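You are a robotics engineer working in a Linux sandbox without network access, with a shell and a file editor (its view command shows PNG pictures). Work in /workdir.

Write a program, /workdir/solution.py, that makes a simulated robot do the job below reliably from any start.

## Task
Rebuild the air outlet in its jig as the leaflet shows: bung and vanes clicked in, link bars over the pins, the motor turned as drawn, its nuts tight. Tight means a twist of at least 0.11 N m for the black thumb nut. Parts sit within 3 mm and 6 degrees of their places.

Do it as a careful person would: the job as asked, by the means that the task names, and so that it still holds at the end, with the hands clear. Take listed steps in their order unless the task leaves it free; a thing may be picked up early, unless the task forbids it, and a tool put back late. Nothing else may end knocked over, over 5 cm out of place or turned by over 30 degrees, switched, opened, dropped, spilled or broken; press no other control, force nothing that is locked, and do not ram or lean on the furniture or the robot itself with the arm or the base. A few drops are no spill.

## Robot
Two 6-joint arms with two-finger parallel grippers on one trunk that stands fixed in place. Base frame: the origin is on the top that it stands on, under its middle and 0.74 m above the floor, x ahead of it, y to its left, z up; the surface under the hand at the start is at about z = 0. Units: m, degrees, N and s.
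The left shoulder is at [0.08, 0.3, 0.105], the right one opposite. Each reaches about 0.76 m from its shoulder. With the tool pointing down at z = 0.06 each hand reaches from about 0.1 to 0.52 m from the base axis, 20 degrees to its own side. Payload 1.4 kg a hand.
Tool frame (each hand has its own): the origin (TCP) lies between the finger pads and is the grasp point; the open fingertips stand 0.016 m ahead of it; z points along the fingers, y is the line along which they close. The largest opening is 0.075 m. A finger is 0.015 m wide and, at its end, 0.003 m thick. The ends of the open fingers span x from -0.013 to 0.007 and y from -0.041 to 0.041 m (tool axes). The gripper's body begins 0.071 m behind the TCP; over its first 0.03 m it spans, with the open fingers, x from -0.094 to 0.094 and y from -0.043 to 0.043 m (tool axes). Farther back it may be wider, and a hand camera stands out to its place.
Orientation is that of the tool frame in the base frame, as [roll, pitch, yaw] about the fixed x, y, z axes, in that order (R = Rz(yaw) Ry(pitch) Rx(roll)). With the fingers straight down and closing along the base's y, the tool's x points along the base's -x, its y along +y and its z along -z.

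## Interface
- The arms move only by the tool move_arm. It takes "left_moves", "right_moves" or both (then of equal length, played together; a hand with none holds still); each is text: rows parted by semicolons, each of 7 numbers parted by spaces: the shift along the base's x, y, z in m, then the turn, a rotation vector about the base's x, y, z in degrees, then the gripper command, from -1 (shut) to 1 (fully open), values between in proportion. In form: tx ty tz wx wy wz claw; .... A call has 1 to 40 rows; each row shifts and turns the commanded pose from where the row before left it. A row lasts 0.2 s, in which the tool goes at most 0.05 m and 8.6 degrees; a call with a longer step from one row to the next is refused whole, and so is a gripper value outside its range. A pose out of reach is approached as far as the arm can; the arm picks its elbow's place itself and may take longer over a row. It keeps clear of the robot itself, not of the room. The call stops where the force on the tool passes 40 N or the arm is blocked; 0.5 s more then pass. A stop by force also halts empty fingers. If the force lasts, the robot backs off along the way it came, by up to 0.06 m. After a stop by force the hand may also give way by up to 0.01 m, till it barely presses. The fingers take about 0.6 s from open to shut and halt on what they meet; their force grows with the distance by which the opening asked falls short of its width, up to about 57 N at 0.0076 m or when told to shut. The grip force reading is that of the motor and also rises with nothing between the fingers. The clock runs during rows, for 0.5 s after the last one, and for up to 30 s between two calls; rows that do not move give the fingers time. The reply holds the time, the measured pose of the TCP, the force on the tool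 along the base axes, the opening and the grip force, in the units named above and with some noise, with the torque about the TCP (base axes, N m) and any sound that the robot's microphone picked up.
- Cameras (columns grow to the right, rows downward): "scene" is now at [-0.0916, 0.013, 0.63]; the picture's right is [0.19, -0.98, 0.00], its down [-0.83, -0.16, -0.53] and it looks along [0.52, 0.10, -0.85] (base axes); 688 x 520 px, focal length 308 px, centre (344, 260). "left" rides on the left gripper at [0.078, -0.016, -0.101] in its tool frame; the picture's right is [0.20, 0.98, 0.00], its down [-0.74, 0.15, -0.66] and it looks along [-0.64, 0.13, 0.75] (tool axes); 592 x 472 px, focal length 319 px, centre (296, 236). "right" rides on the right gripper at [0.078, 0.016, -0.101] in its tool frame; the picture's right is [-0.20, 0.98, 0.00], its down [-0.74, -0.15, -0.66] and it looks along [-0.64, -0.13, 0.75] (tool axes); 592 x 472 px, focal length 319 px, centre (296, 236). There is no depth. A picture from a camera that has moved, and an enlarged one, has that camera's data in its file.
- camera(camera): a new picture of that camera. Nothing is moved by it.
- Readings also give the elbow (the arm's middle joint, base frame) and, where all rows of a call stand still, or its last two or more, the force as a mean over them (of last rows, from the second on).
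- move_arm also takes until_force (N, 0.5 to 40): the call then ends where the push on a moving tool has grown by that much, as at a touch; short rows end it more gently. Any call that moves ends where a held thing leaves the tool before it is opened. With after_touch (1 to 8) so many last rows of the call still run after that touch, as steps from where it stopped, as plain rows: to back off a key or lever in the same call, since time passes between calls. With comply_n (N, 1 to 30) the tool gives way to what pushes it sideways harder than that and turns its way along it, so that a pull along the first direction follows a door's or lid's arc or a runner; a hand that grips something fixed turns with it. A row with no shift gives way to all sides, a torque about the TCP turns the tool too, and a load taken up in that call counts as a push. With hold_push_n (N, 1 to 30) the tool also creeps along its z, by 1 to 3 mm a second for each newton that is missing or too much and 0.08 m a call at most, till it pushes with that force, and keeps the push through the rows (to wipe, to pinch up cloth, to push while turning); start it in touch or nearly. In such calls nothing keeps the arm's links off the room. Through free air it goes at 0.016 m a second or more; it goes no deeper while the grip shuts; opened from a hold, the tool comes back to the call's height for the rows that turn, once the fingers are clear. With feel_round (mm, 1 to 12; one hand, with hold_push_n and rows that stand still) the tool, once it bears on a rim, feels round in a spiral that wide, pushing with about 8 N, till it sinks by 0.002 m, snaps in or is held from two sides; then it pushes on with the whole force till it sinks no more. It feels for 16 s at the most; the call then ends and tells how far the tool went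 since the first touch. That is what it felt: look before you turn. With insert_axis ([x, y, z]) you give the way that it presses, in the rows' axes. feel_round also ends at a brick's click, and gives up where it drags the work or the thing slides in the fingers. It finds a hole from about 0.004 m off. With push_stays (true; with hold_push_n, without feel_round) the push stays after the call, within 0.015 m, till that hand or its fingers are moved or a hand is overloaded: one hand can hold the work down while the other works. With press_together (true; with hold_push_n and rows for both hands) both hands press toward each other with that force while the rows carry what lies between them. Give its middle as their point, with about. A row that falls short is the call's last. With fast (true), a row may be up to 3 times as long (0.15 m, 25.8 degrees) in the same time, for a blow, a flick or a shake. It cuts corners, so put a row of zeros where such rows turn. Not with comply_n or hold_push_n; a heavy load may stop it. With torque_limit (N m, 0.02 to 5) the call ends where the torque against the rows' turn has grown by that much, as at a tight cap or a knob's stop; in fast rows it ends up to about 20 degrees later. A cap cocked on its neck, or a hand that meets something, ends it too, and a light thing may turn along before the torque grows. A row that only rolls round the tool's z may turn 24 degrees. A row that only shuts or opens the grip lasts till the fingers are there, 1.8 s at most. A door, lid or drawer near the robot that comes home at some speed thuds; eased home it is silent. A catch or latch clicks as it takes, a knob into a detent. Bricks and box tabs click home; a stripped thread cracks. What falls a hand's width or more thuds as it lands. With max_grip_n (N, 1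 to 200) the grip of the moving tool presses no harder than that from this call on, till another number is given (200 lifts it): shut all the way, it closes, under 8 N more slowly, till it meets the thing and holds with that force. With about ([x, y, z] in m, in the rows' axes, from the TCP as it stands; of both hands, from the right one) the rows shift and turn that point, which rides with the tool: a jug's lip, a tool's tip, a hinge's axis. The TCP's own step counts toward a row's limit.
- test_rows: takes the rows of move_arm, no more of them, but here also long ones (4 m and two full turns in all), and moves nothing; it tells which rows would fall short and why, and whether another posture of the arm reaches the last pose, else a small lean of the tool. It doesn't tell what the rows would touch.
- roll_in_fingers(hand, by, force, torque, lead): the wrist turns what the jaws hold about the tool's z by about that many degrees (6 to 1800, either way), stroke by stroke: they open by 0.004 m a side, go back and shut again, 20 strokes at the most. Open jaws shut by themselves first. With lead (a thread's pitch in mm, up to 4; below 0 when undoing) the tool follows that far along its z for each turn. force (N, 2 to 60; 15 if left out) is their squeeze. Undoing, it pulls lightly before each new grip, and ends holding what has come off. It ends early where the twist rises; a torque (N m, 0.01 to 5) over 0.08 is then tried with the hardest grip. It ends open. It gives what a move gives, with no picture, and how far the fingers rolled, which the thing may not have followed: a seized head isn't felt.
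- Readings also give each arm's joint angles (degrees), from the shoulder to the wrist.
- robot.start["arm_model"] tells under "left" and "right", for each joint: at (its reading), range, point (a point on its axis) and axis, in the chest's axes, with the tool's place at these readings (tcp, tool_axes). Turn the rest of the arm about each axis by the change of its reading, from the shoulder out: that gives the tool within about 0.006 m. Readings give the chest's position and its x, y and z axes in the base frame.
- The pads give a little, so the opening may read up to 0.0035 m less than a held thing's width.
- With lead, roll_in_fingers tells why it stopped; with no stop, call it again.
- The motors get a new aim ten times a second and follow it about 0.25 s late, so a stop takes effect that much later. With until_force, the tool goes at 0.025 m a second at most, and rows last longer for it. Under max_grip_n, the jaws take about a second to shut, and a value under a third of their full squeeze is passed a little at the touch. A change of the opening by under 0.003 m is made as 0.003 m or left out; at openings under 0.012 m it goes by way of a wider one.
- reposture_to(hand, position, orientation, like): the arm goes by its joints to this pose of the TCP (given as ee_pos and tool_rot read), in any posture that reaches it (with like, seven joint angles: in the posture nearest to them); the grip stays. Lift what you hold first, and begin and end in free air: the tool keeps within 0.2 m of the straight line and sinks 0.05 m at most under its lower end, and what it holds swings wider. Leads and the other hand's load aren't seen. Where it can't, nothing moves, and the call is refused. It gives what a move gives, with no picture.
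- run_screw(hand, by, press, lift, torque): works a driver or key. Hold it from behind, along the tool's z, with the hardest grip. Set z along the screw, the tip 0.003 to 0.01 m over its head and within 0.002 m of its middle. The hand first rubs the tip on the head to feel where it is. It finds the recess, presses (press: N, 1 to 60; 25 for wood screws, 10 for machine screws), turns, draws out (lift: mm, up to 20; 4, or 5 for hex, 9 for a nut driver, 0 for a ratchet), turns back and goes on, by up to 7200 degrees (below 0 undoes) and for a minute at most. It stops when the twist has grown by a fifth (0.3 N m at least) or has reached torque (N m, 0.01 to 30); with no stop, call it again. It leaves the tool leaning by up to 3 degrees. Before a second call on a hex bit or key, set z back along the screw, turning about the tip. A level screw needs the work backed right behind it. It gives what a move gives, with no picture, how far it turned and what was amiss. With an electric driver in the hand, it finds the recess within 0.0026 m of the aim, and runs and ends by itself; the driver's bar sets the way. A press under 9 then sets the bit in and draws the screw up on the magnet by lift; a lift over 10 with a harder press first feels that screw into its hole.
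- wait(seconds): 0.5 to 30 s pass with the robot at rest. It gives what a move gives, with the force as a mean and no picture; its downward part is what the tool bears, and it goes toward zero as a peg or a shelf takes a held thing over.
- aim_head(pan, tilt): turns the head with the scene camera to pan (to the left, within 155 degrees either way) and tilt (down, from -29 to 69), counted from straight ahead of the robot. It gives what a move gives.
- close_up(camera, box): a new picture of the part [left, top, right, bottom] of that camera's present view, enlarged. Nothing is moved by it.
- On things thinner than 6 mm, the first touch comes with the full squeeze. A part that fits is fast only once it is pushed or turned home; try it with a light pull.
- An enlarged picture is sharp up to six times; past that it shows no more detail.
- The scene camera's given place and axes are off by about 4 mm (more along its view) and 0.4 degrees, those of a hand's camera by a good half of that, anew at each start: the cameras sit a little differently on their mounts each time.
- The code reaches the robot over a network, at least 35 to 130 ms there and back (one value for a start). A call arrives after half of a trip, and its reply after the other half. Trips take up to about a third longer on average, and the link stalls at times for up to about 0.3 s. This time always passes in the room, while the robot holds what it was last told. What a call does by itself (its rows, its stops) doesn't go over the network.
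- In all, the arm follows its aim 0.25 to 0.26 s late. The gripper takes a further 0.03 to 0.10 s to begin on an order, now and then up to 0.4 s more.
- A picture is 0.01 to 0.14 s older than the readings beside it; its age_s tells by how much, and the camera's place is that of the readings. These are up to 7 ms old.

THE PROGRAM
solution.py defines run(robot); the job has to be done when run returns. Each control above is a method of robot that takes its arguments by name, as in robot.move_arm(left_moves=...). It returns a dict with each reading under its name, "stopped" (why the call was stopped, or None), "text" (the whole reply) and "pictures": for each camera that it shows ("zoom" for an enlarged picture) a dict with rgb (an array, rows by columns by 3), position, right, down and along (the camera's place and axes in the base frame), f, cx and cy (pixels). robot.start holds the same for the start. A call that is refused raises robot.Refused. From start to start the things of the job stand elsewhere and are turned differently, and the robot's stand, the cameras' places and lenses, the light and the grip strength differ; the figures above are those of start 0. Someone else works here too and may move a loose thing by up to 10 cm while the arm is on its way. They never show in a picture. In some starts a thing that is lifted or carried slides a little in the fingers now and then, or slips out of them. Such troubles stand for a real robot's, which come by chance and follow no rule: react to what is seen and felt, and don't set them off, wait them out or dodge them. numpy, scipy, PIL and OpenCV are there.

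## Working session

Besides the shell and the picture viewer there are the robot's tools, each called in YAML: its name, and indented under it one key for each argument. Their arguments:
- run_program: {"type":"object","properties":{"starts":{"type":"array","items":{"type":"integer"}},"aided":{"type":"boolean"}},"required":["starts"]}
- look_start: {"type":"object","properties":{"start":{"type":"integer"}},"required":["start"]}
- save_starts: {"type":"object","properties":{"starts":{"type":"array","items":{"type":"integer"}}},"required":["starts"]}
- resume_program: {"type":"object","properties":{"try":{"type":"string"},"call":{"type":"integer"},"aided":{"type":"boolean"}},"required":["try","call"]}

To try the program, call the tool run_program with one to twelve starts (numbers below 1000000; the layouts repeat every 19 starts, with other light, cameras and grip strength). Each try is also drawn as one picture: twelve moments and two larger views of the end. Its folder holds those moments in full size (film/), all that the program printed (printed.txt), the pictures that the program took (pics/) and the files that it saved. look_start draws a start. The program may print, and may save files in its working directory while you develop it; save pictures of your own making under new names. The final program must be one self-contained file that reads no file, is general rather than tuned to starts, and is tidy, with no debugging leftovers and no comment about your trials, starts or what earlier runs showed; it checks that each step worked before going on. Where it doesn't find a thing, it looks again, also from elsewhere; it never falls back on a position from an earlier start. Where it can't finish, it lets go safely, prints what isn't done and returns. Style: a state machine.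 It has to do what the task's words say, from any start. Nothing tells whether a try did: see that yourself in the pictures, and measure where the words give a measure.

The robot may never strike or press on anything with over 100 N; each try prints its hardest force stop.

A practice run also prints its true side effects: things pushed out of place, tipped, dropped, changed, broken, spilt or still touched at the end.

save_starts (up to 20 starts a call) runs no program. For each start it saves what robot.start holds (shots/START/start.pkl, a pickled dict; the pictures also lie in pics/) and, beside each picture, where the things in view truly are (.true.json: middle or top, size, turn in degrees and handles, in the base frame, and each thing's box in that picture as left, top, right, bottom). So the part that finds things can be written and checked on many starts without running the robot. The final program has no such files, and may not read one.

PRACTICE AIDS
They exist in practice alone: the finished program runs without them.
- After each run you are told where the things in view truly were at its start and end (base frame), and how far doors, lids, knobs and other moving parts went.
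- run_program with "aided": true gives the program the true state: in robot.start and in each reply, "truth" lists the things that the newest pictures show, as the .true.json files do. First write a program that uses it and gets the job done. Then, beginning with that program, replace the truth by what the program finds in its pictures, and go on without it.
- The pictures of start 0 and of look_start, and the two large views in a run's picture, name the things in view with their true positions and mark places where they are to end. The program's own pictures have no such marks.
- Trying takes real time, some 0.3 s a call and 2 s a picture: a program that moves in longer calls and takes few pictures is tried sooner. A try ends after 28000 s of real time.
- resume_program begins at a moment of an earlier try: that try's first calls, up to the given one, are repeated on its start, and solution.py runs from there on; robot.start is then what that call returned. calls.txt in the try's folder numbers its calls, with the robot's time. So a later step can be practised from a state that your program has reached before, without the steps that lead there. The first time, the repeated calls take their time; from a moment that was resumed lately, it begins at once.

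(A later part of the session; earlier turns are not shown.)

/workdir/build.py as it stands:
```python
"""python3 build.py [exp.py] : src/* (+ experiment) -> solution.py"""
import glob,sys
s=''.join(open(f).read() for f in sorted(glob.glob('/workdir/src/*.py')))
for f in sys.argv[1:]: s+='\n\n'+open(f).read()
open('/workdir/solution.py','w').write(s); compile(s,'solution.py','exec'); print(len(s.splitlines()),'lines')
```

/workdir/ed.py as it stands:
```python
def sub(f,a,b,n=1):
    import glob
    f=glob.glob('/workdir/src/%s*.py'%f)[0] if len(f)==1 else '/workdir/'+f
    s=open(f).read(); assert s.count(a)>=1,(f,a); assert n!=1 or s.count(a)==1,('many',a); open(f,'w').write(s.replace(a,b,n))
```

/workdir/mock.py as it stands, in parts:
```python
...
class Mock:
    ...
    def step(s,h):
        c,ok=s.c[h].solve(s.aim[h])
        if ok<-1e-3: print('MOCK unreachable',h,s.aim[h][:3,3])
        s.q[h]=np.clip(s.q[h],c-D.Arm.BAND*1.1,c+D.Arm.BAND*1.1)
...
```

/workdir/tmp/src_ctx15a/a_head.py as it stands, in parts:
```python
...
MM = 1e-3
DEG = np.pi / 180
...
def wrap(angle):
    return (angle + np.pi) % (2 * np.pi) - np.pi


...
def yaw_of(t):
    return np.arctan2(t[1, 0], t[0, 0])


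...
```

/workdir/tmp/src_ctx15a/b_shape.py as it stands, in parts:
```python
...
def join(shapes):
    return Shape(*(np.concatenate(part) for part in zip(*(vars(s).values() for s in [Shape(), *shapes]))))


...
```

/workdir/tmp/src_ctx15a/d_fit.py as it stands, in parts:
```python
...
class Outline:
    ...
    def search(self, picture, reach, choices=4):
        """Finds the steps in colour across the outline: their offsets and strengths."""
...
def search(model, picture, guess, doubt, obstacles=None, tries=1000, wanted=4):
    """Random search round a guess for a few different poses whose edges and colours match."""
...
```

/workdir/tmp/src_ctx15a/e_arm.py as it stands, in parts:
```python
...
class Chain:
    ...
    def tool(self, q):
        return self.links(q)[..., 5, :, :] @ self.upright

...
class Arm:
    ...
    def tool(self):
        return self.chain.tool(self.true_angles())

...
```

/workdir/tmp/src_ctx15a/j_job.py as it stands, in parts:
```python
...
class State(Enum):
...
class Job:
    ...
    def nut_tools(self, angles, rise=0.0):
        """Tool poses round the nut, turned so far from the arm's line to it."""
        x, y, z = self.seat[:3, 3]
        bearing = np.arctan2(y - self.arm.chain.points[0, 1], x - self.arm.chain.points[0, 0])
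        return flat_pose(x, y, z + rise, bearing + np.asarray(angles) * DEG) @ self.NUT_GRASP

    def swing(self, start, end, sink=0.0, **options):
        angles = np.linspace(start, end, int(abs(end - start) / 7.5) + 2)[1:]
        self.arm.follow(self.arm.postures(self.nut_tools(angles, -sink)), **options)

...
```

View /workdir/tmp/m.png

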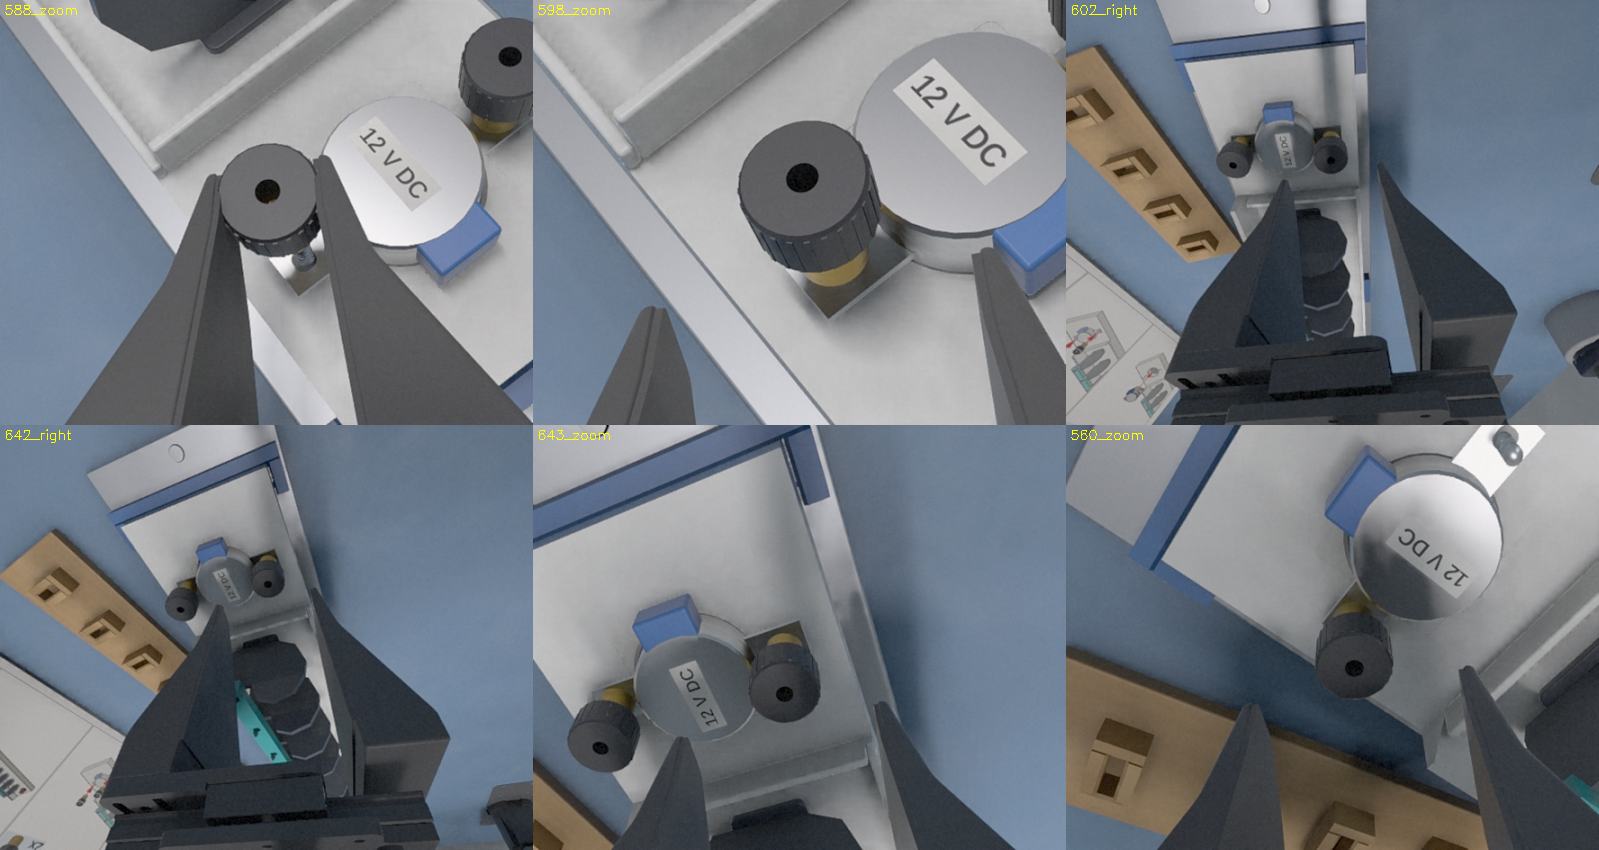

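```bash
cd /workdir && cat > tmp/ns.py <<'E'
import re,glob,numpy as np,sys
for f in sorted(glob.glob('runs/0%s_start*/log.txt'%sys.argv[1])):
    L=open(f).read().split('\n'); seq=[]; stop=False; tot=0; drags=[]
    for i,l in enumerate(L):
        if '!!' in l and 'stopped' in l: stop=True
        m=re.search(r'swing (-?\d+)>(-?\d+) at (-?\d+) M \[(.*?)\]',l)
        if m:
            a,b,at=map(int,m.groups()[:3]); M=np.array(m.group(4).split(),float)
            if a==90 and b<90 and (not seq or not last):
                tot+=90-at; seq.append(('S%d'%(90-at)) if stop else ('%d'%M[2] if b<0 else 's%d'%M[2])); last=True
            else: drags.append(-M[2]); last=False
            stop=False
        if 'reach_nut' in l: last=False; stop=False
        if ' check_nut ' in l:
            fit=next((x for x in L[i:i+8] if 'fit nut' in x),''); z=re.search(r'fit nut (\w+) sup (\S+).*at \[(.*?)\]',fit)
            print(f[5:16],'tot %.1f'%(tot/180),'z',z and '%s %s %.1f'%(z.group(1),z.group(2),float(z.group(3).split()[2])-33.9),'drag %d'%np.median(drags),'|',' '.join(seq)); seq=[]; tot=0; drags=[]
E
python3 tmp/ns.py '3[136]'
```

```text
031_start45 tot 12.3 z OK 0.92 -0.4 drag 3 | 5 8 6 6 7 4 6 7 3 3 2 8 S37 S21
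031_start45 tot 12.5 z OK 0.92 -0.1 drag 4 | 4 5 5 2 3 6 4 6 7 8 3 5 S54 S36
031_start46 tot 12.2 z OK 0.97 -0.2 drag 4 | 4 7 3 5 6 6 6 6 6 4 8 10 S46 S4
031_start46 tot 12.5 z OK 0.93 -0.4 drag 4 | 3 5 5 7 9 6 5 3 6 6 10 10 S57 s37
031_start47 tot 12.2 z OK 0.92 -0.5 drag 4 | 6 4 4 5 5 3 6 7 5 3 2 7 S31 S17
031_start47 tot 12.2 z OK 0.92 -0.3 drag 4 | 6 6 9 5 6 5 9 5 8 8 5 10 S35 S7
031_start48 tot 12.3 z OK 0.92 0.2 drag 5 | 9 7 10 3 5 3 6 7 5 6 10 8 S66 S5
031_start48 tot 12.8 z OK 0.85 -0.2 drag 5 | 7 8 7 6 6 5 3 5 3 2 5 5 S35 s18 s13 S26
031_start49 tot 13.5 z OK 0.94 -0.5 drag 4 | 5 9 7 7 3 11 9 4 9 8 5 13 S47 s15 s18 s17 s22 s24 S11
031_start49 tot 13.2 z OK 0.90 -0.8 drag 5 | 7 7 7 8 9 7 6 9 6 8 1 8 28 s30
031_start50 tot 12.3 z OK 0.95 -0.2 drag 3 | 6 7 5 6 4 4 7 5 5 6 6 7 S56 S10
031_start50 tot 13.4 z OK 0.92 -0.4 drag 4 | 2 5 10 5 5 4 6 4 4 4 7 8 20 s38 s37
031_start51 tot 12.2 z OK 0.91 -0.4 drag 3 | 8 5 6 6 6 9 9 8 6 2 8 13 S26 S14
031_start52 tot 12.2 z OK 0.93 -0.4 drag 4 | 8 9 7 3 7 4 10 6 4 9 5 14 S11 S27
031_start52 tot 12.2 z OK 0.96 -0.4 drag 4 | 5 6 5 5 7 5 6 5 6 7 8 12 S36 S7
031_start53 tot 12.2 z OK 0.88 -0.3 drag 5 | 8 8 8 5 4 8 7 9 7 8 5 12 S41 S4
031_start53 tot 12.1 z OK 0.94 -0.3 drag 5 | 7 5 7 7 6 9 8 5 8 7 7 9 S22 S4
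031_start54 tot 12.1 z OK 0.90 -0.3 drag 5 | 4 10 4 6 9 10 6 6 4 3 8 9 S7 S28
031_start54 tot 12.4 z OK 0.92 -0.3 drag 4 | 6 5 7 6 4 3 4 7 6 3 5 17 S42 s34
031_start55 tot 12.2 z OK 0.98 -0.1 drag 4 | 4 9 5 5 12 3 8 8 3 5 5 9 S9 S38
031_start55 tot 12.9 z OK 0.94 0.1 drag 4 | 8 4 6 6 2 6 7 6 6 5 6 13 40 S4
031_start56 tot 12.1 z OK 0.85 -0.5 drag 5 | 4 7 6 6 5 7 9 5 7 5 6 11 S21 S8
031_start56 tot 12.2 z OK 0.93 -0.2 drag 5 | S146 s5 5 4 9 3 5 7 5 5 4 7 20 S28
033_start57 tot 12.2 z OK 0.98 -0.3 drag 4 | 6 8 6 5 7 5 5 8 12 5 5 11 S31 S5
033_start57 tot 12.3 z OK 0.88 -0.2 drag 4 | 4 6 5 4 7 11 8 4 8 4 7 4 S42 S20
033_start58 tot 13.4 z OK 0.93 -0.4 drag 5 | 4 8 6 8 7 7 6 5 8 3 9 13 19 s35 s38
033_start58 tot 12.5 z OK 0.87 -0.5 drag 5 | 7 6 6 8 8 5 5 4 2 4 8 5 S97 S5
033_start59 tot 12.2 z OK 0.96 -0.4 drag 5 | 6 3 5 9 5 8 8 4 7 7 11 8 S31 S3
033_start59 tot 12.1 z OK 0.88 0.1 drag 7 | 8 4 9 7 6 10 5 5 6 7 2 9 S31 S4
033_start60 tot 12.1 z OK 0.97 -0.2 drag 4 | 4 7 3 6 3 8 4 7 6 7 6 13 S14 S16
033_start60 tot 12.1 z OK 0.94 -0.3 drag 4 | 6 6 5 5 5 5 6 2 6 9 7 11 S28 S4
033_start61 tot 12.3 z OK 0.91 -0.2 drag 3 | 5 7 3 7 9 7 7 5 10 7 9 11 S54 S3
033_start61 tot 12.6 z OK 0.97 -0.3 drag 5 | 6 6 10 8 9 5 9 2 5 3 10 4 S67 S42
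033_start62 tot 14.2 z OK 0.97 -0.4 drag 4 | 5 8 7 5 9 9 7 4 6 7 6 10 32 s12 31
033_start62 tot 12.3 z OK 0.91 -0.3 drag 4 | 6 4 4 7 8 8 11 4 6 8 6 10 S43 S24
033_start63 tot 12.2 z OK 0.83 -1.2 drag 6 | 7 10 4 6 7 10 10 7 7 8 7 11 S53 S4
033_start64 tot 12.2 z OK 0.89 -0.4 drag 4 | 4 4 7 1 9 7 7 7 6 6 7 10 S9 S32
033_start64 tot 12.3 z OK 0.92 -0.2 drag 3 | 5 7 5 11 7 5 9 5 8 3 5 7 S55 S4
033_start65 tot 12.2 z OK 0.90 -0.3 drag 3 | 4 11 9 9 4 8 8 8 4 3 7 6 S47 S4
033_start65 tot 12.2 z OK 0.95 -0.2 drag 4 | 3 7 9 11 8 5 7 5 4 6 5 6 S49 S4
033_start66 tot 12.1 z OK 0.92 0.0 drag 4 | 2 6 2 6 5 5 2 5 7 8 4 7 S23 S6
033_start66 tot 12.1 z OK 0.92 -0.2 drag 3 | 8 3 9 6 5 5 8 7 5 5 9 8 S33 S4
033_start67 tot 12.1 z OK 0.88 0.0 drag 5 | 6 6 7 3 7 4 9 5 3 9 4 13 S19 S5
033_start67 tot 12.1 z OK 0.92 -0.2 drag 4 | 9 6 8 5 4 6 5 6 11 8 5 7 S30 S4
033_start68 tot 12.2 z OK 0.94 -0.5 drag 6 | 6 6 7 4 7 8 8 9 5 4 8 12 S39 S14
033_start68 tot 12.3 z OK 0.91 -0.1 drag 4 | 7 3 8 5 7 7 8 6 10 8 6 11 S20 s32
036_start69 tot 12.2 z OK 0.90 -0.3 drag 3 | 4 8 6 7 8 0 9 10 2 5 5 13 S38 S8
036_start69 tot 13.2 z OK 0.86 -0.1 drag 3 | 7 7 6 6 4 7 4 7 2 7 5 9 24 s29
036_start70 tot 12.3 z OK 0.94 -0.3 drag 5 | 7 3 6 8 7 6 2 9 9 7 8 13 S56 S3
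036_start70 tot 12.4 z OK 0.94 -0.2 drag 5 | S137 s9 7 4 8 11 7 4 8 6 10 6 10 S55 S12
036_start71 tot 12.1 z OK 0.93 -0.2 drag 4 | 8 6 8 8 7 4 5 4 3 6 6 10 S11 S9
036_start71 tot 12.3 z OK 0.93 0.0 drag 4 | 6 4 7 7 4 7 5 6 5 7 2 13 S48 S5
036_start72 tot 12.3 z OK 0.94 -0.4 drag 6 | 7 8 9 10 8 3 6 3 4 7 5 7 S43 S12
036_start72 tot 12.4 z OK 0.92 -0.2 drag 5 | 10 7 6 5 7 4 5 6 6 10 7 8 S51 S29
036_start73 tot 12.3 z OK 0.87 -0.2 drag 4 | 6 6 5 3 5 7 7 6 7 6 8 7 S45 S22
036_start73 tot 12.6 z OK 0.86 -0.1 drag 3 | 8 6 6 7 6 2 8 6 5 10 8 14 S76 s34
036_start74 tot 12.4 z OK 0.87 -0.7 drag 4 | 7 8 4 4 5 5 6 6 9 5 6 9 S54 S22
036_start74 tot 12.2 z OK 0.98 -0.4 drag 3 | 8 4 7 7 9 4 3 7 5 7 5 11 S11 S41
036_start75 tot 12.2 z OK 0.94 -0.2 drag 4 | 3 9 3 7 6 7 2 7 2 5 6 10 S11 s31
036_start75 tot 12.2 z OK 0.95 -0.2 drag 3 | 6 7 8 6 7 4 5 6 8 5 6 9 S27 S7
036_start76 tot 12.0 z OK 0.94 -0.4 drag 5 | 6 6 6 10 6 8 7 8 8 9 8 9 S6 S6
036_start76 tot 12.2 z OK 0.98 -0.2 drag 6 | 8 7 7 6 6 10 4 4 7 8 6 10 S10 S38
036_start77 tot 12.9 z OK 0.89 -0.3 drag 4 | 5 9 5 4 3 5 9 4 2 7 4 7 S133 s39
036_start77 tot 12.4 z OK 0.96 -0.6 drag 5 | 6 7 4 4 1 8 6 10 5 4 7 5 S66 S3
036_start78 tot 12.1 z OK 0.95 -0.2 drag 5 | 6 6 9 7 6 5 7 10 4 6 5 7 S27 S5
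036_start78 tot 12.1 z OK 1.00 -0.1 drag 5 | 5 7 8 6 8 7 5 8 3 4 7 12 S28 S3
036_start79 tot 12.2 z OK 0.89 -0.7 drag 3 | 6 9 3 2 6 7 7 7 3 5 7 10 S35 S12
036_start79 tot 12.2 z OK 0.89 -0.4 drag 5 | 5 4 8 3 6 7 5 8 7 6 3 8 S35 S6
036_start80 tot 12.3 z OK 0.91 -0.4 drag 5 | 4 6 6 7 5 10 4 4 5 8 8 11 S53 S3
036_start80 tot 12.6 z OK 0.86 -0.2 drag 5 | 8 6 5 8 6 4 4 7 2 7 4 9 S66 s42
```

```bash
cd /workdir && for r in 031_start56 036_start70; do echo == $r; sed -n '/nut 2 insert/,$p' runs/$r/log.txt | grep -v "wind t" | head -44 | cut -c1-170 | tail -32; done; python3 tmp/ns.py '2[37]' | awk '{ if ($0 ~ /S[0-9]+ .* [0-9]+ [0-9]+ /) print }'
```

```text
== 031_start56
 529       press 0 off [ 0.6  0.4 -0.6] [ 0.  -0.4  0.3] F[ 1.5 -1.2  0.8] gap 16.8
 529 nut 2 release t1077 real1305 right off [ 0.6  0.4 -0.6] [ 0.  -0.4  0.3] F[ 1.5 -1.2  0.8] gap 16.8
 531       steer [-0.   2.1 -0.2] F[ 1.7 -2.7  0.1] gap 35.8
 531 nut 2 plan t1080 real1308 right F[ 1.7 -2.7  0.1] gap 35.8
 531 nut 2 check t1080 real1308 right F[ 1.7 -2.7  0.1] gap 35.8
 532    frame True 0.97 n86 tcp moved [ 0.9 -0.3 -0.7] [-0.1  0.2 -0.2] 
 532    fit nut OK sup 0.85 n130 col 0.48 sh 0.98 at [ 290.7 -175.4   36.3] yaw 150 up 1.00 moved [-0.3 -0.9 -1.1  1.3 -1.2 -0.1] n131
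 532 nut 2 reach_nut t1080 real1309 right F[ 1.7 -2.7  0.1] gap 35.8
 535    frame True 0.94 n107 tcp moved [-0.   0.2  0.3] [-0.  -0.1  0.2] 
 536       steer [1.  0.7 2.1] F[0.4 0.1 1.3] gap 41.8
 537       steer [ 0.5 -0.   2.1] F[0.3 0.  1.4] gap 41.8
 539    !! None stopped in row 22 (right hand): the torque grew by the amount asked; the commanded pose is now the measured one
 540       swing 90>-90 at -56 M [-21.  12.  -1.] off [-1.3  1.6  0.7] F[ 0.2  1.1 -0.7] gap 16.8
 542       swing -56>90 at 90 M [ 0.  4. -7.] off [-2.1  0.9 -2.1] F[3.6 1.3 1.1] gap 42.0
 544       swing 90>45 at 45 M [ -1. -13.   5.] off [ 0.9  0.9 -1.6] F[-4.2 -1.  -0.1] gap 16.8
 546       swing 45>90 at 90 M [ 0.  5. -4.] off [ 0.9 -0.4  0.3] F[3.1 1.6 0.8] gap 41.8
 548       swing 90>-90 at -89 M [  5. -12.   5.] off [0.1 1.1 0.1] F[2.4 1.  1.6] gap 16.6
 550       swing -90>90 at 90 M [-6.  6. -5.] off [1.  0.7 0.1] F[3.  1.8 0.7] gap 41.5
 552       swing 90>-90 at -89 M [ -3. -15.   4.] off [-0.3  0.1 -0.5] F[2.5 2.6 1.3] gap 16.6
 554       swing -90>90 at 90 M [-1.  6. -6.] off [ 0.3 -0.2 -0. ] F[2.5 1.8 0.8] gap 41.5
 556       swing 90>-90 at -89 M [  2. -14.   9.] off [ 0.3 -0.2 -0.6] F[0.8 2.  0. ] gap 16.6
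 558       swing -90>90 at 90 M [ 0.  5. -4.] off [-1.   0.6 -0.1] F[2.4 1.6 0.5] gap 42.5
 560       swing 90>-90 at -89 M [  4. -13.   3.] off [ 1.2 -0.4  0.3] F[2.1 0.  2.7] gap 16.6
 562       swing -90>90 at 90 M [-3.  5. -6.] off [-0.2 -0.3 -0.9] F[2.8 1.9 0.9] gap 42.5
 564       swing 90>-90 at -90 M [21. -9.  5.] off [ 0.1 -0.4 -0.9] F[ 2.7 -0.8  1. ] gap 16.3
 566       swing -90>90 at 90 M [ 5.  8. -4.] off [ 0.7  0.4 -0.6] F[2.4 1.2 1.3] gap 42.5
 568       swing 90>-90 at -90 M [-3. -3.  7.] off [ 1.2 -0.3 -0.4] F[1.9 0.6 1.3] gap 16.6
 570       swing -90>90 at 90 M [-2. 11. -7.] off [ 0.3  0.  -1.3] F[2.8 1.4 0.3] gap 42.5
 572       swing 90>-90 at -89 M [  6. -20.   5.] off [ 1.1 -0.5 -0.8] F[2.1 0.5 0.3] gap 16.6
 574       swing -91>90 at 90 M [ 0.  5. -5.] off [-0.8  0.2  0. ] F[3.6 1.4 1.1] gap 42.5
 576       swing 90>-90 at -89 M [  8. -16.   5.] off [ 1.2 -0.8  0.5] F[2.  1.1 2.2] gap 16.6
 578       swing -90>90 at 90 M [ 0.  5. -3.] off [ 0.2 -0.6 -0.8] F[2.7 1.8 0.9] gap 42.5
== 036_start70
 653 nut 2 release t1471 real1729 right off [-0.7  0.9  0.3] [ 0.3  0.3 -0.1] F[-1.1 -0.7  0.9] gap 16.3
 655       steer [ 0.4 -0.3 -0.8] F[ 0.1  4.2 -0.5] gap 36.4
 655 nut 2 plan t1474 real1731 right F[ 0.1  4.2 -0.5] gap 36.4
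 655 nut 2 check t1474 real1731 right F[ 0.1  4.2 -0.5] gap 36.4
 656    frame False 0.00 n0 m0.00 tcp moved [0. 0. 0.] [0. 0. 0.] n160
 656    fit nut OK sup 0.83 n119 col 0.47 sh 0.92 at [ 301.2 -268.5   32.8] yaw -120 up 1.00 moved [ 0.9  3.8 -4.6  0.6 -2.4 -0.2] n161
 656 nut 2 reach_nut t1474 real1733 right F[ 0.1  4.2 -0.5] gap 36.4
 660    frame True 0.95 n127 m0.94 tcp moved [1.1 0.1 0.2] [ 0.1 -0.2 -0.1] 
 661       steer [-1.  -0.7 -1.1] F[ 0.7 -1.2  0.6] gap 42.4
 662       steer [ 0.7 -0.   0.9] F[-0.2 -0.6  1.3] gap 42.4
 664    !! None stopped in row 22 (right hand): the torque grew by the amount asked; the commanded pose is now the measured one
 665       swing 90>-90 at -47 M [-15.  15.   5.] off [-2.8  0.7  0.5] F[1.5 1.2 0. ] gap 16.6
 667       swing -47>90 at 90 M [-1. -6. -5.] off [ 0.2  0.4 -0.3] F[ 2.2  0.2 -0.2] gap 41.7
 669       swing 90>45 at 45 M [-3. 10.  9.] off [-1.6 -2.  -2.1] F[-2.7 -1.4  0.6] gap 16.6
 671       swing 45>90 at 90 M [ 2. -9. -2.] off [ 1.  -0.3  0. ] F[ 2.8 -0.3 -0.2] gap 41.5
 673       swing 90>-90 at -90 M [ -1. -12.   7.] off [-2.3  0.3  0.4] F[2.5 0.7 2.1] gap 16.6
 675       swing -90>90 at 90 M [ 1. -7. -6.] off [-0.8 -1.  -0. ] F[3.2 0.2 0.7] gap 41.7
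 677       swing 90>-90 at -90 M [-5.  4.  4.] off [-2.2  1.3  0.2] F[1.7 0.8 2.4] gap 16.6
 679       swing -90>90 at 90 M [ 0. -2. -4.] off [-1.9 -0.1 -0.6] F[ 2.9 -0.5  0.7] gap 41.7
 681       swing 90>-90 at -90 M [6. 7. 8.] off [-2.6  0.4 -0.4] F[3.2 0.6 1.1] gap 16.6
 683       swing -90>90 at 90 M [ 1. -5. -9.] off [-0.5  0.1 -0.5] F[ 3.5 -0.5  0.8] gap 41.5
 685       swing 90>-90 at -90 M [  5. -19.  11.] off [-2.5  0.3 -0.2] F[ 1.4 -0.6  2.3] gap 16.6
 687       swing -90>90 at 90 M [ 5. -7. -5.] off [-0.7 -0.6 -0.1] F[2.1 0.1 0.6] gap 41.5
 689       swing 90>-90 at -89 M [ -5. -28.   7.] off [-3.1  1.1 -0.1] F[2.  1.2 2.6] gap 16.6
 691       swing -90>90 at 90 M [ 3. -4. -3.] off [-0.8 -0.3 -0.5] F[3.1 0.1 0.7] gap 41.5
 693       swing 90>-90 at -89 M [ -2. -28.   4.] off [-2.3  0.6  0.3] F[1.5 0.6 2.2] gap 16.6
 695       swing -90>90 at 90 M [ 0. -4. -5.] off [-0.5  0.2 -0.1] F[3.  0.3 0.5] gap 41.5
 697       swing 90>-90 at -90 M [15.  0.  8.] off [-2.5  0.4  0.4] F[3.  0.5 2.5] gap 16.5
 699       swing -90>90 at 90 M [ 3. -2. -4.] off [-0.6 -0.1 -0.2] F[2.5 0.7 0.2] gap 41.5
 701       swing 90>-90 at -89 M [  2. -27.   6.] off [-2.6  0.1  0.1] F[2.2 1.4 3.3] gap 16.5
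 703       swing -90>90 at 90 M [ 0. -8. -3.] off [-0.6 -0.5 -0.6] F[3.1 0.1 0.6] gap 42.4
 705       swing 90>-90 at -90 M [-15.  20.  10.] off [-2.3  0.9  0.1] F[3.6 1.8 2.5] gap 16.5
027_start41 tot 29.6 z OK 0.84 -0.5 drag 4 | 5 4 7 2 6 5 8 4 6 6 5 12 S168 S135 S102 S80 S83 S78 S86 S85 7 4 4 6 8 8 9 8 5 8 7 10 65 s51
```

```bash
cd /workdir && grep -H -E "left the tool|slipped" runs/0{23,27,31,33,36,37}_start*/printed.txt | cut -c1-150; python3 - <<'E'
from ed import sub
sub('j','''        self.setbacks = self.effort = 0
''','''        self.setbacks = self.effort = self.wound = 0
''')
sub('j','''    NUT_SQUEEZE, TIGHT = 45, 0.2
''','''    NUT_SQUEEZE, TIGHT, WHOLE_THREAD = 45, 0.2, 5.8 * 360
''')
sub('j','''        It is tight when, in two of three strokes, the twist less the wrist's own drag was well over what is asked.
''','''        It is tight when, in two of three strokes, the twist less the wrist's own drag was well over what is asked.
        Before it has been wound down its whole thread, that takes five of six strokes.
''')
sub('j','''            step.twists, step.thing.fitted = [], False
''','''            step.twists, step.wound, step.thing.fitted = [], 0, False
''')
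sub('j','''        if sum(twist >= self.TIGHT for twist in step.twists[-3:]) >= 2:
            return State.CHECK_NUT
        self.swing(wrap(yaw_of(arm.tool()) - yaw_of(self.nut_tools(0))) / DEG, 90)
''','''        reached = wrap(yaw_of(arm.tool()) - yaw_of(self.nut_tools(0))) / DEG
        step.wound += 90 - reached
        strokes = 3 if step.wound > self.WHOLE_THREAD else 6
        if sum(twist >= self.TIGHT for twist in step.twists[-strokes:]) >= strokes - 1:
            return State.CHECK_NUT
        self.swing(reached, 90)
''')
sub('j','''down[2, 3] + 2.7 * MM:
            self.step.twists = [0] * len(self.step.twists)
''','''down[2, 3] + 1.5 * MM:
            self.step.twists, self.step.wound = [0] * len(self.step.twists), 0
''')
E
grep -n "def wind" -A48 src/j_job.py
```

```text
runs/023_start26/printed.txt:motor, insert: stopped in row 5 (right hand): the held thing left the tool; the commanded pose is now the measured one
runs/027_start33/printed.txt:nut 1, wind: stopped in row 15 (right hand): the held thing left the tool; the commanded pose is now the measured one
runs/027_start41/printed.txt:nut 1, wind: stopped in row 25 (right hand): the held thing left the tool; the commanded pose is now the measured one
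runs/027_start41/printed.txt:nut 1, wind: stopped in row 21 (right hand): the held thing left the tool; the commanded pose is now the measured one
runs/027_start41/printed.txt:nut 1, wind: stopped in row 16 (right hand): the held thing left the tool; the commanded pose is now the measured one
runs/027_start41/printed.txt:nut 1, wind: stopped in row 13 (right hand): the held thing left the tool; the commanded pose is now the measured one
runs/027_start41/printed.txt:nut 1, wind: stopped in row 13 (right hand): the held thing left the tool; the commanded pose is now the measured one
runs/027_start41/printed.txt:nut 1, wind: stopped in row 13 (right hand): the held thing left the tool; the commanded pose is now the measured one
runs/027_start41/printed.txt:nut 1, wind: stopped in row 14 (right hand): the held thing left the tool; the commanded pose is now the measured one
runs/027_start41/printed.txt:nut 1, wind: stopped in row 14 (right hand): the held thing left the tool; the commanded pose is now the measured one
runs/031_start46/printed.txt:nut 1, insert: stopped in row 24 (right hand): the held thing left the tool; the commanded pose is now the measured one
runs/031_start55/printed.txt:nut 2, set_down: stopped in row 26 (right hand): the held thing left the tool; the commanded pose is now the measured one
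runs/033_start63/printed.txt:vane 5, insert: stopped in row 19 (right hand): the held thing left the tool; the commanded pose is now the measured one
runs/033_start63/printed.txt:nut 2, set_down: stopped in row 6 (right hand): the held thing left the tool; the commanded pose is now the measured one
runs/036_start69/printed.txt:motor, insert: stopped in row 7 (right hand): the held thing left the tool; the commanded pose is now the measured one
runs/037_start83/printed.txt:motor, insert: stopped in row 37 (right hand): the held thing left the tool; the commanded pose is now the measured one
runs/037_start84/printed.txt:motor, pick: stopped in row 7 (right hand): the held thing left the tool; the commanded pose is now the measured one
486:    def wind(self):
487-        """Gives the nut a stroke: half a turn, or a short one once it resists.
488-
489-        It is tight when, in two of three strokes, the twist less the wrist's own drag was well over what is asked.
490-        Before it has been wound down its whole thread, that takes five of six strokes.
491-        """
492-        arm, step = self.arm, self.step
493-        arm.grip(0, max_grip_n=self.NUT_SQUEEZE if len(step.twists) < 18 else 200)
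494-        if arm.gap < 8 * MM:
495-            step.twists, step.wound, step.thing.fitted = [], 0, False
496-        if abs(arm.gap - 17 * MM) > 2.5 * MM:
497-            raise Setback("the fingers shut to %.1f mm" % (arm.gap / MM))
498-        end = 45 if step.twists and step.twists[-1] > self.TIGHT / 2 else -90
499-        try:
500-            self.swing(90, end, 1.5 * MM, free=False, rest=1, torque_limit=self.TIGHT)
501-            step.twists.append(arm.torque[2] - np.median(step.drags))
502-        except Stopped:
503-            rolled_off = arm.gap < 8 * MM
504-            step.twists.append(self.TIGHT * (0.9 if rolled_off else 1))
505-        arm.grip(self.NUT_OPENING, max_grip_n=200)
506-        reached = wrap(yaw_of(arm.tool()) - yaw_of(self.nut_tools(0))) / DEG
507-        step.wound += 90 - reached
508-        strokes = 3 if step.wound > self.WHOLE_THREAD else 6
509-        if sum(twist >= self.TIGHT for twist in step.twists[-strokes:]) >= strokes - 1:
510-            return State.CHECK_NUT
511-        self.swing(reached, 90)
512-        step.drags.append(-arm.torque[2])
513-        return State.WIND
514-
515-    def check_nut(self):
516-        """Looks whether the nut resists because it is down, not because it jams on the way."""
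517-        nut = self.step.thing
518-        self.back_off()
519-        nut.pose = down = shift(z=-THREAD * MM) @ self.seat
520-        self.scout.take_bearings(self.eye, self.eye.look())
521-        if self.scout.check(self.eye, nut, 0.05, 0.5, 0.5, 2, 0.7, 0.7, 0.1) and nut.pose[2, 3] > down[2, 3] + 1.5 * MM:
522-            self.step.twists, self.step.wound = [0] * len(self.step.twists), 0
523-            raise Setback("it stands %.1f mm high" % ((nut.pose - down)[2, 3] / MM))
524-        nut.pose, self.step.done = down, True
525-        return State.CHOOSE
526-
527-    def recover(self):
528-        """Gets the hand free after a setback, and goes on from what is known."""
529-        arm, hold = self.arm, self.hold
530-        if hold:
531-            there = self.aside() < 0.012 and not self.move.taker
532-            if hold.firm():
533-                return State.PRESS if there and self.move.final and self.height() < 3 * MM else State.PLAN
534-            arm.hold, hold.thing.pose, hold.thing.strayed = None, self.move.put, True
```

```bash
cd /workdir && python3 - <<'E'
from ed import sub
sub('j','''        except Stopped:
            rolled_off = arm.gap < 8 * MM
            step.twists.append(self.TIGHT * (0.9 if rolled_off else 1))
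''','''        except Stopped as reason:
            step.twists.append(self.TIGHT * (1 if "torque" in str(reason) else 0.9))
''')
E
grep -n "torque\|stopped" mock.py dry.py | cut -c1-220; cat runs/0{31,33,36}_start*/log.txt | grep -o "(.* hand): [^;]*" | sed 's/.*hand): //' | sort | uniq -c
```

```text
mock.py:11:        r=dict(stopped=None,text='',time_s=s.t,pictures={})
mock.py:14:            r[h+'_joint angles']=list(np.insert(np.degrees(s.q[h]),2,0).round(1)); r[h+'_finger_gap']=(s.g[h]+1)*.0375; r[h+'_ft_force']=[0,0,0]; r[h+'_finger_force']=0; r[h+'_wrist_torque']=[0,0,0]
dry.py:13:            r[h+'_wrist_torque']=[0,0,(.05+.4*(len(j.step.twists)>1))*(1 if s.g[h]==-1 else -1) if j else 0]
      9 the arm was blocked
     10 the held thing left the tool
    123 the torque grew by the amount asked
```

```bash
cd /workdir && sed -i 's/len(j.step.twists)>1))/len(j.step.twists)>11))/' dry.py && python3 build.py && python3 dry.py 3 2>&1 | tail -2 | cut -c1-200; awk 'length>120' solution.py | wc -l; cp -r src tmp/src_ctx15b; python3 build.py exp/dbg.py
```

```text
2428 lines
The outlet is rebuilt.
3: | bu l(398,-52 l14)>(302,208 l14) c1.2 vl10 c0.3 vl10 c0.3 vl10 c0.5 vl14 c0.6 vr14 c0.9 vr10 c0.5 vr10 c0.3 vr10 c0.3 | li l(256,415 l4)>(335,117 l4) c0.2 | li l(213,387 l14)>(335,-48 l14) c1.2 | 
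0
2565 lines
```

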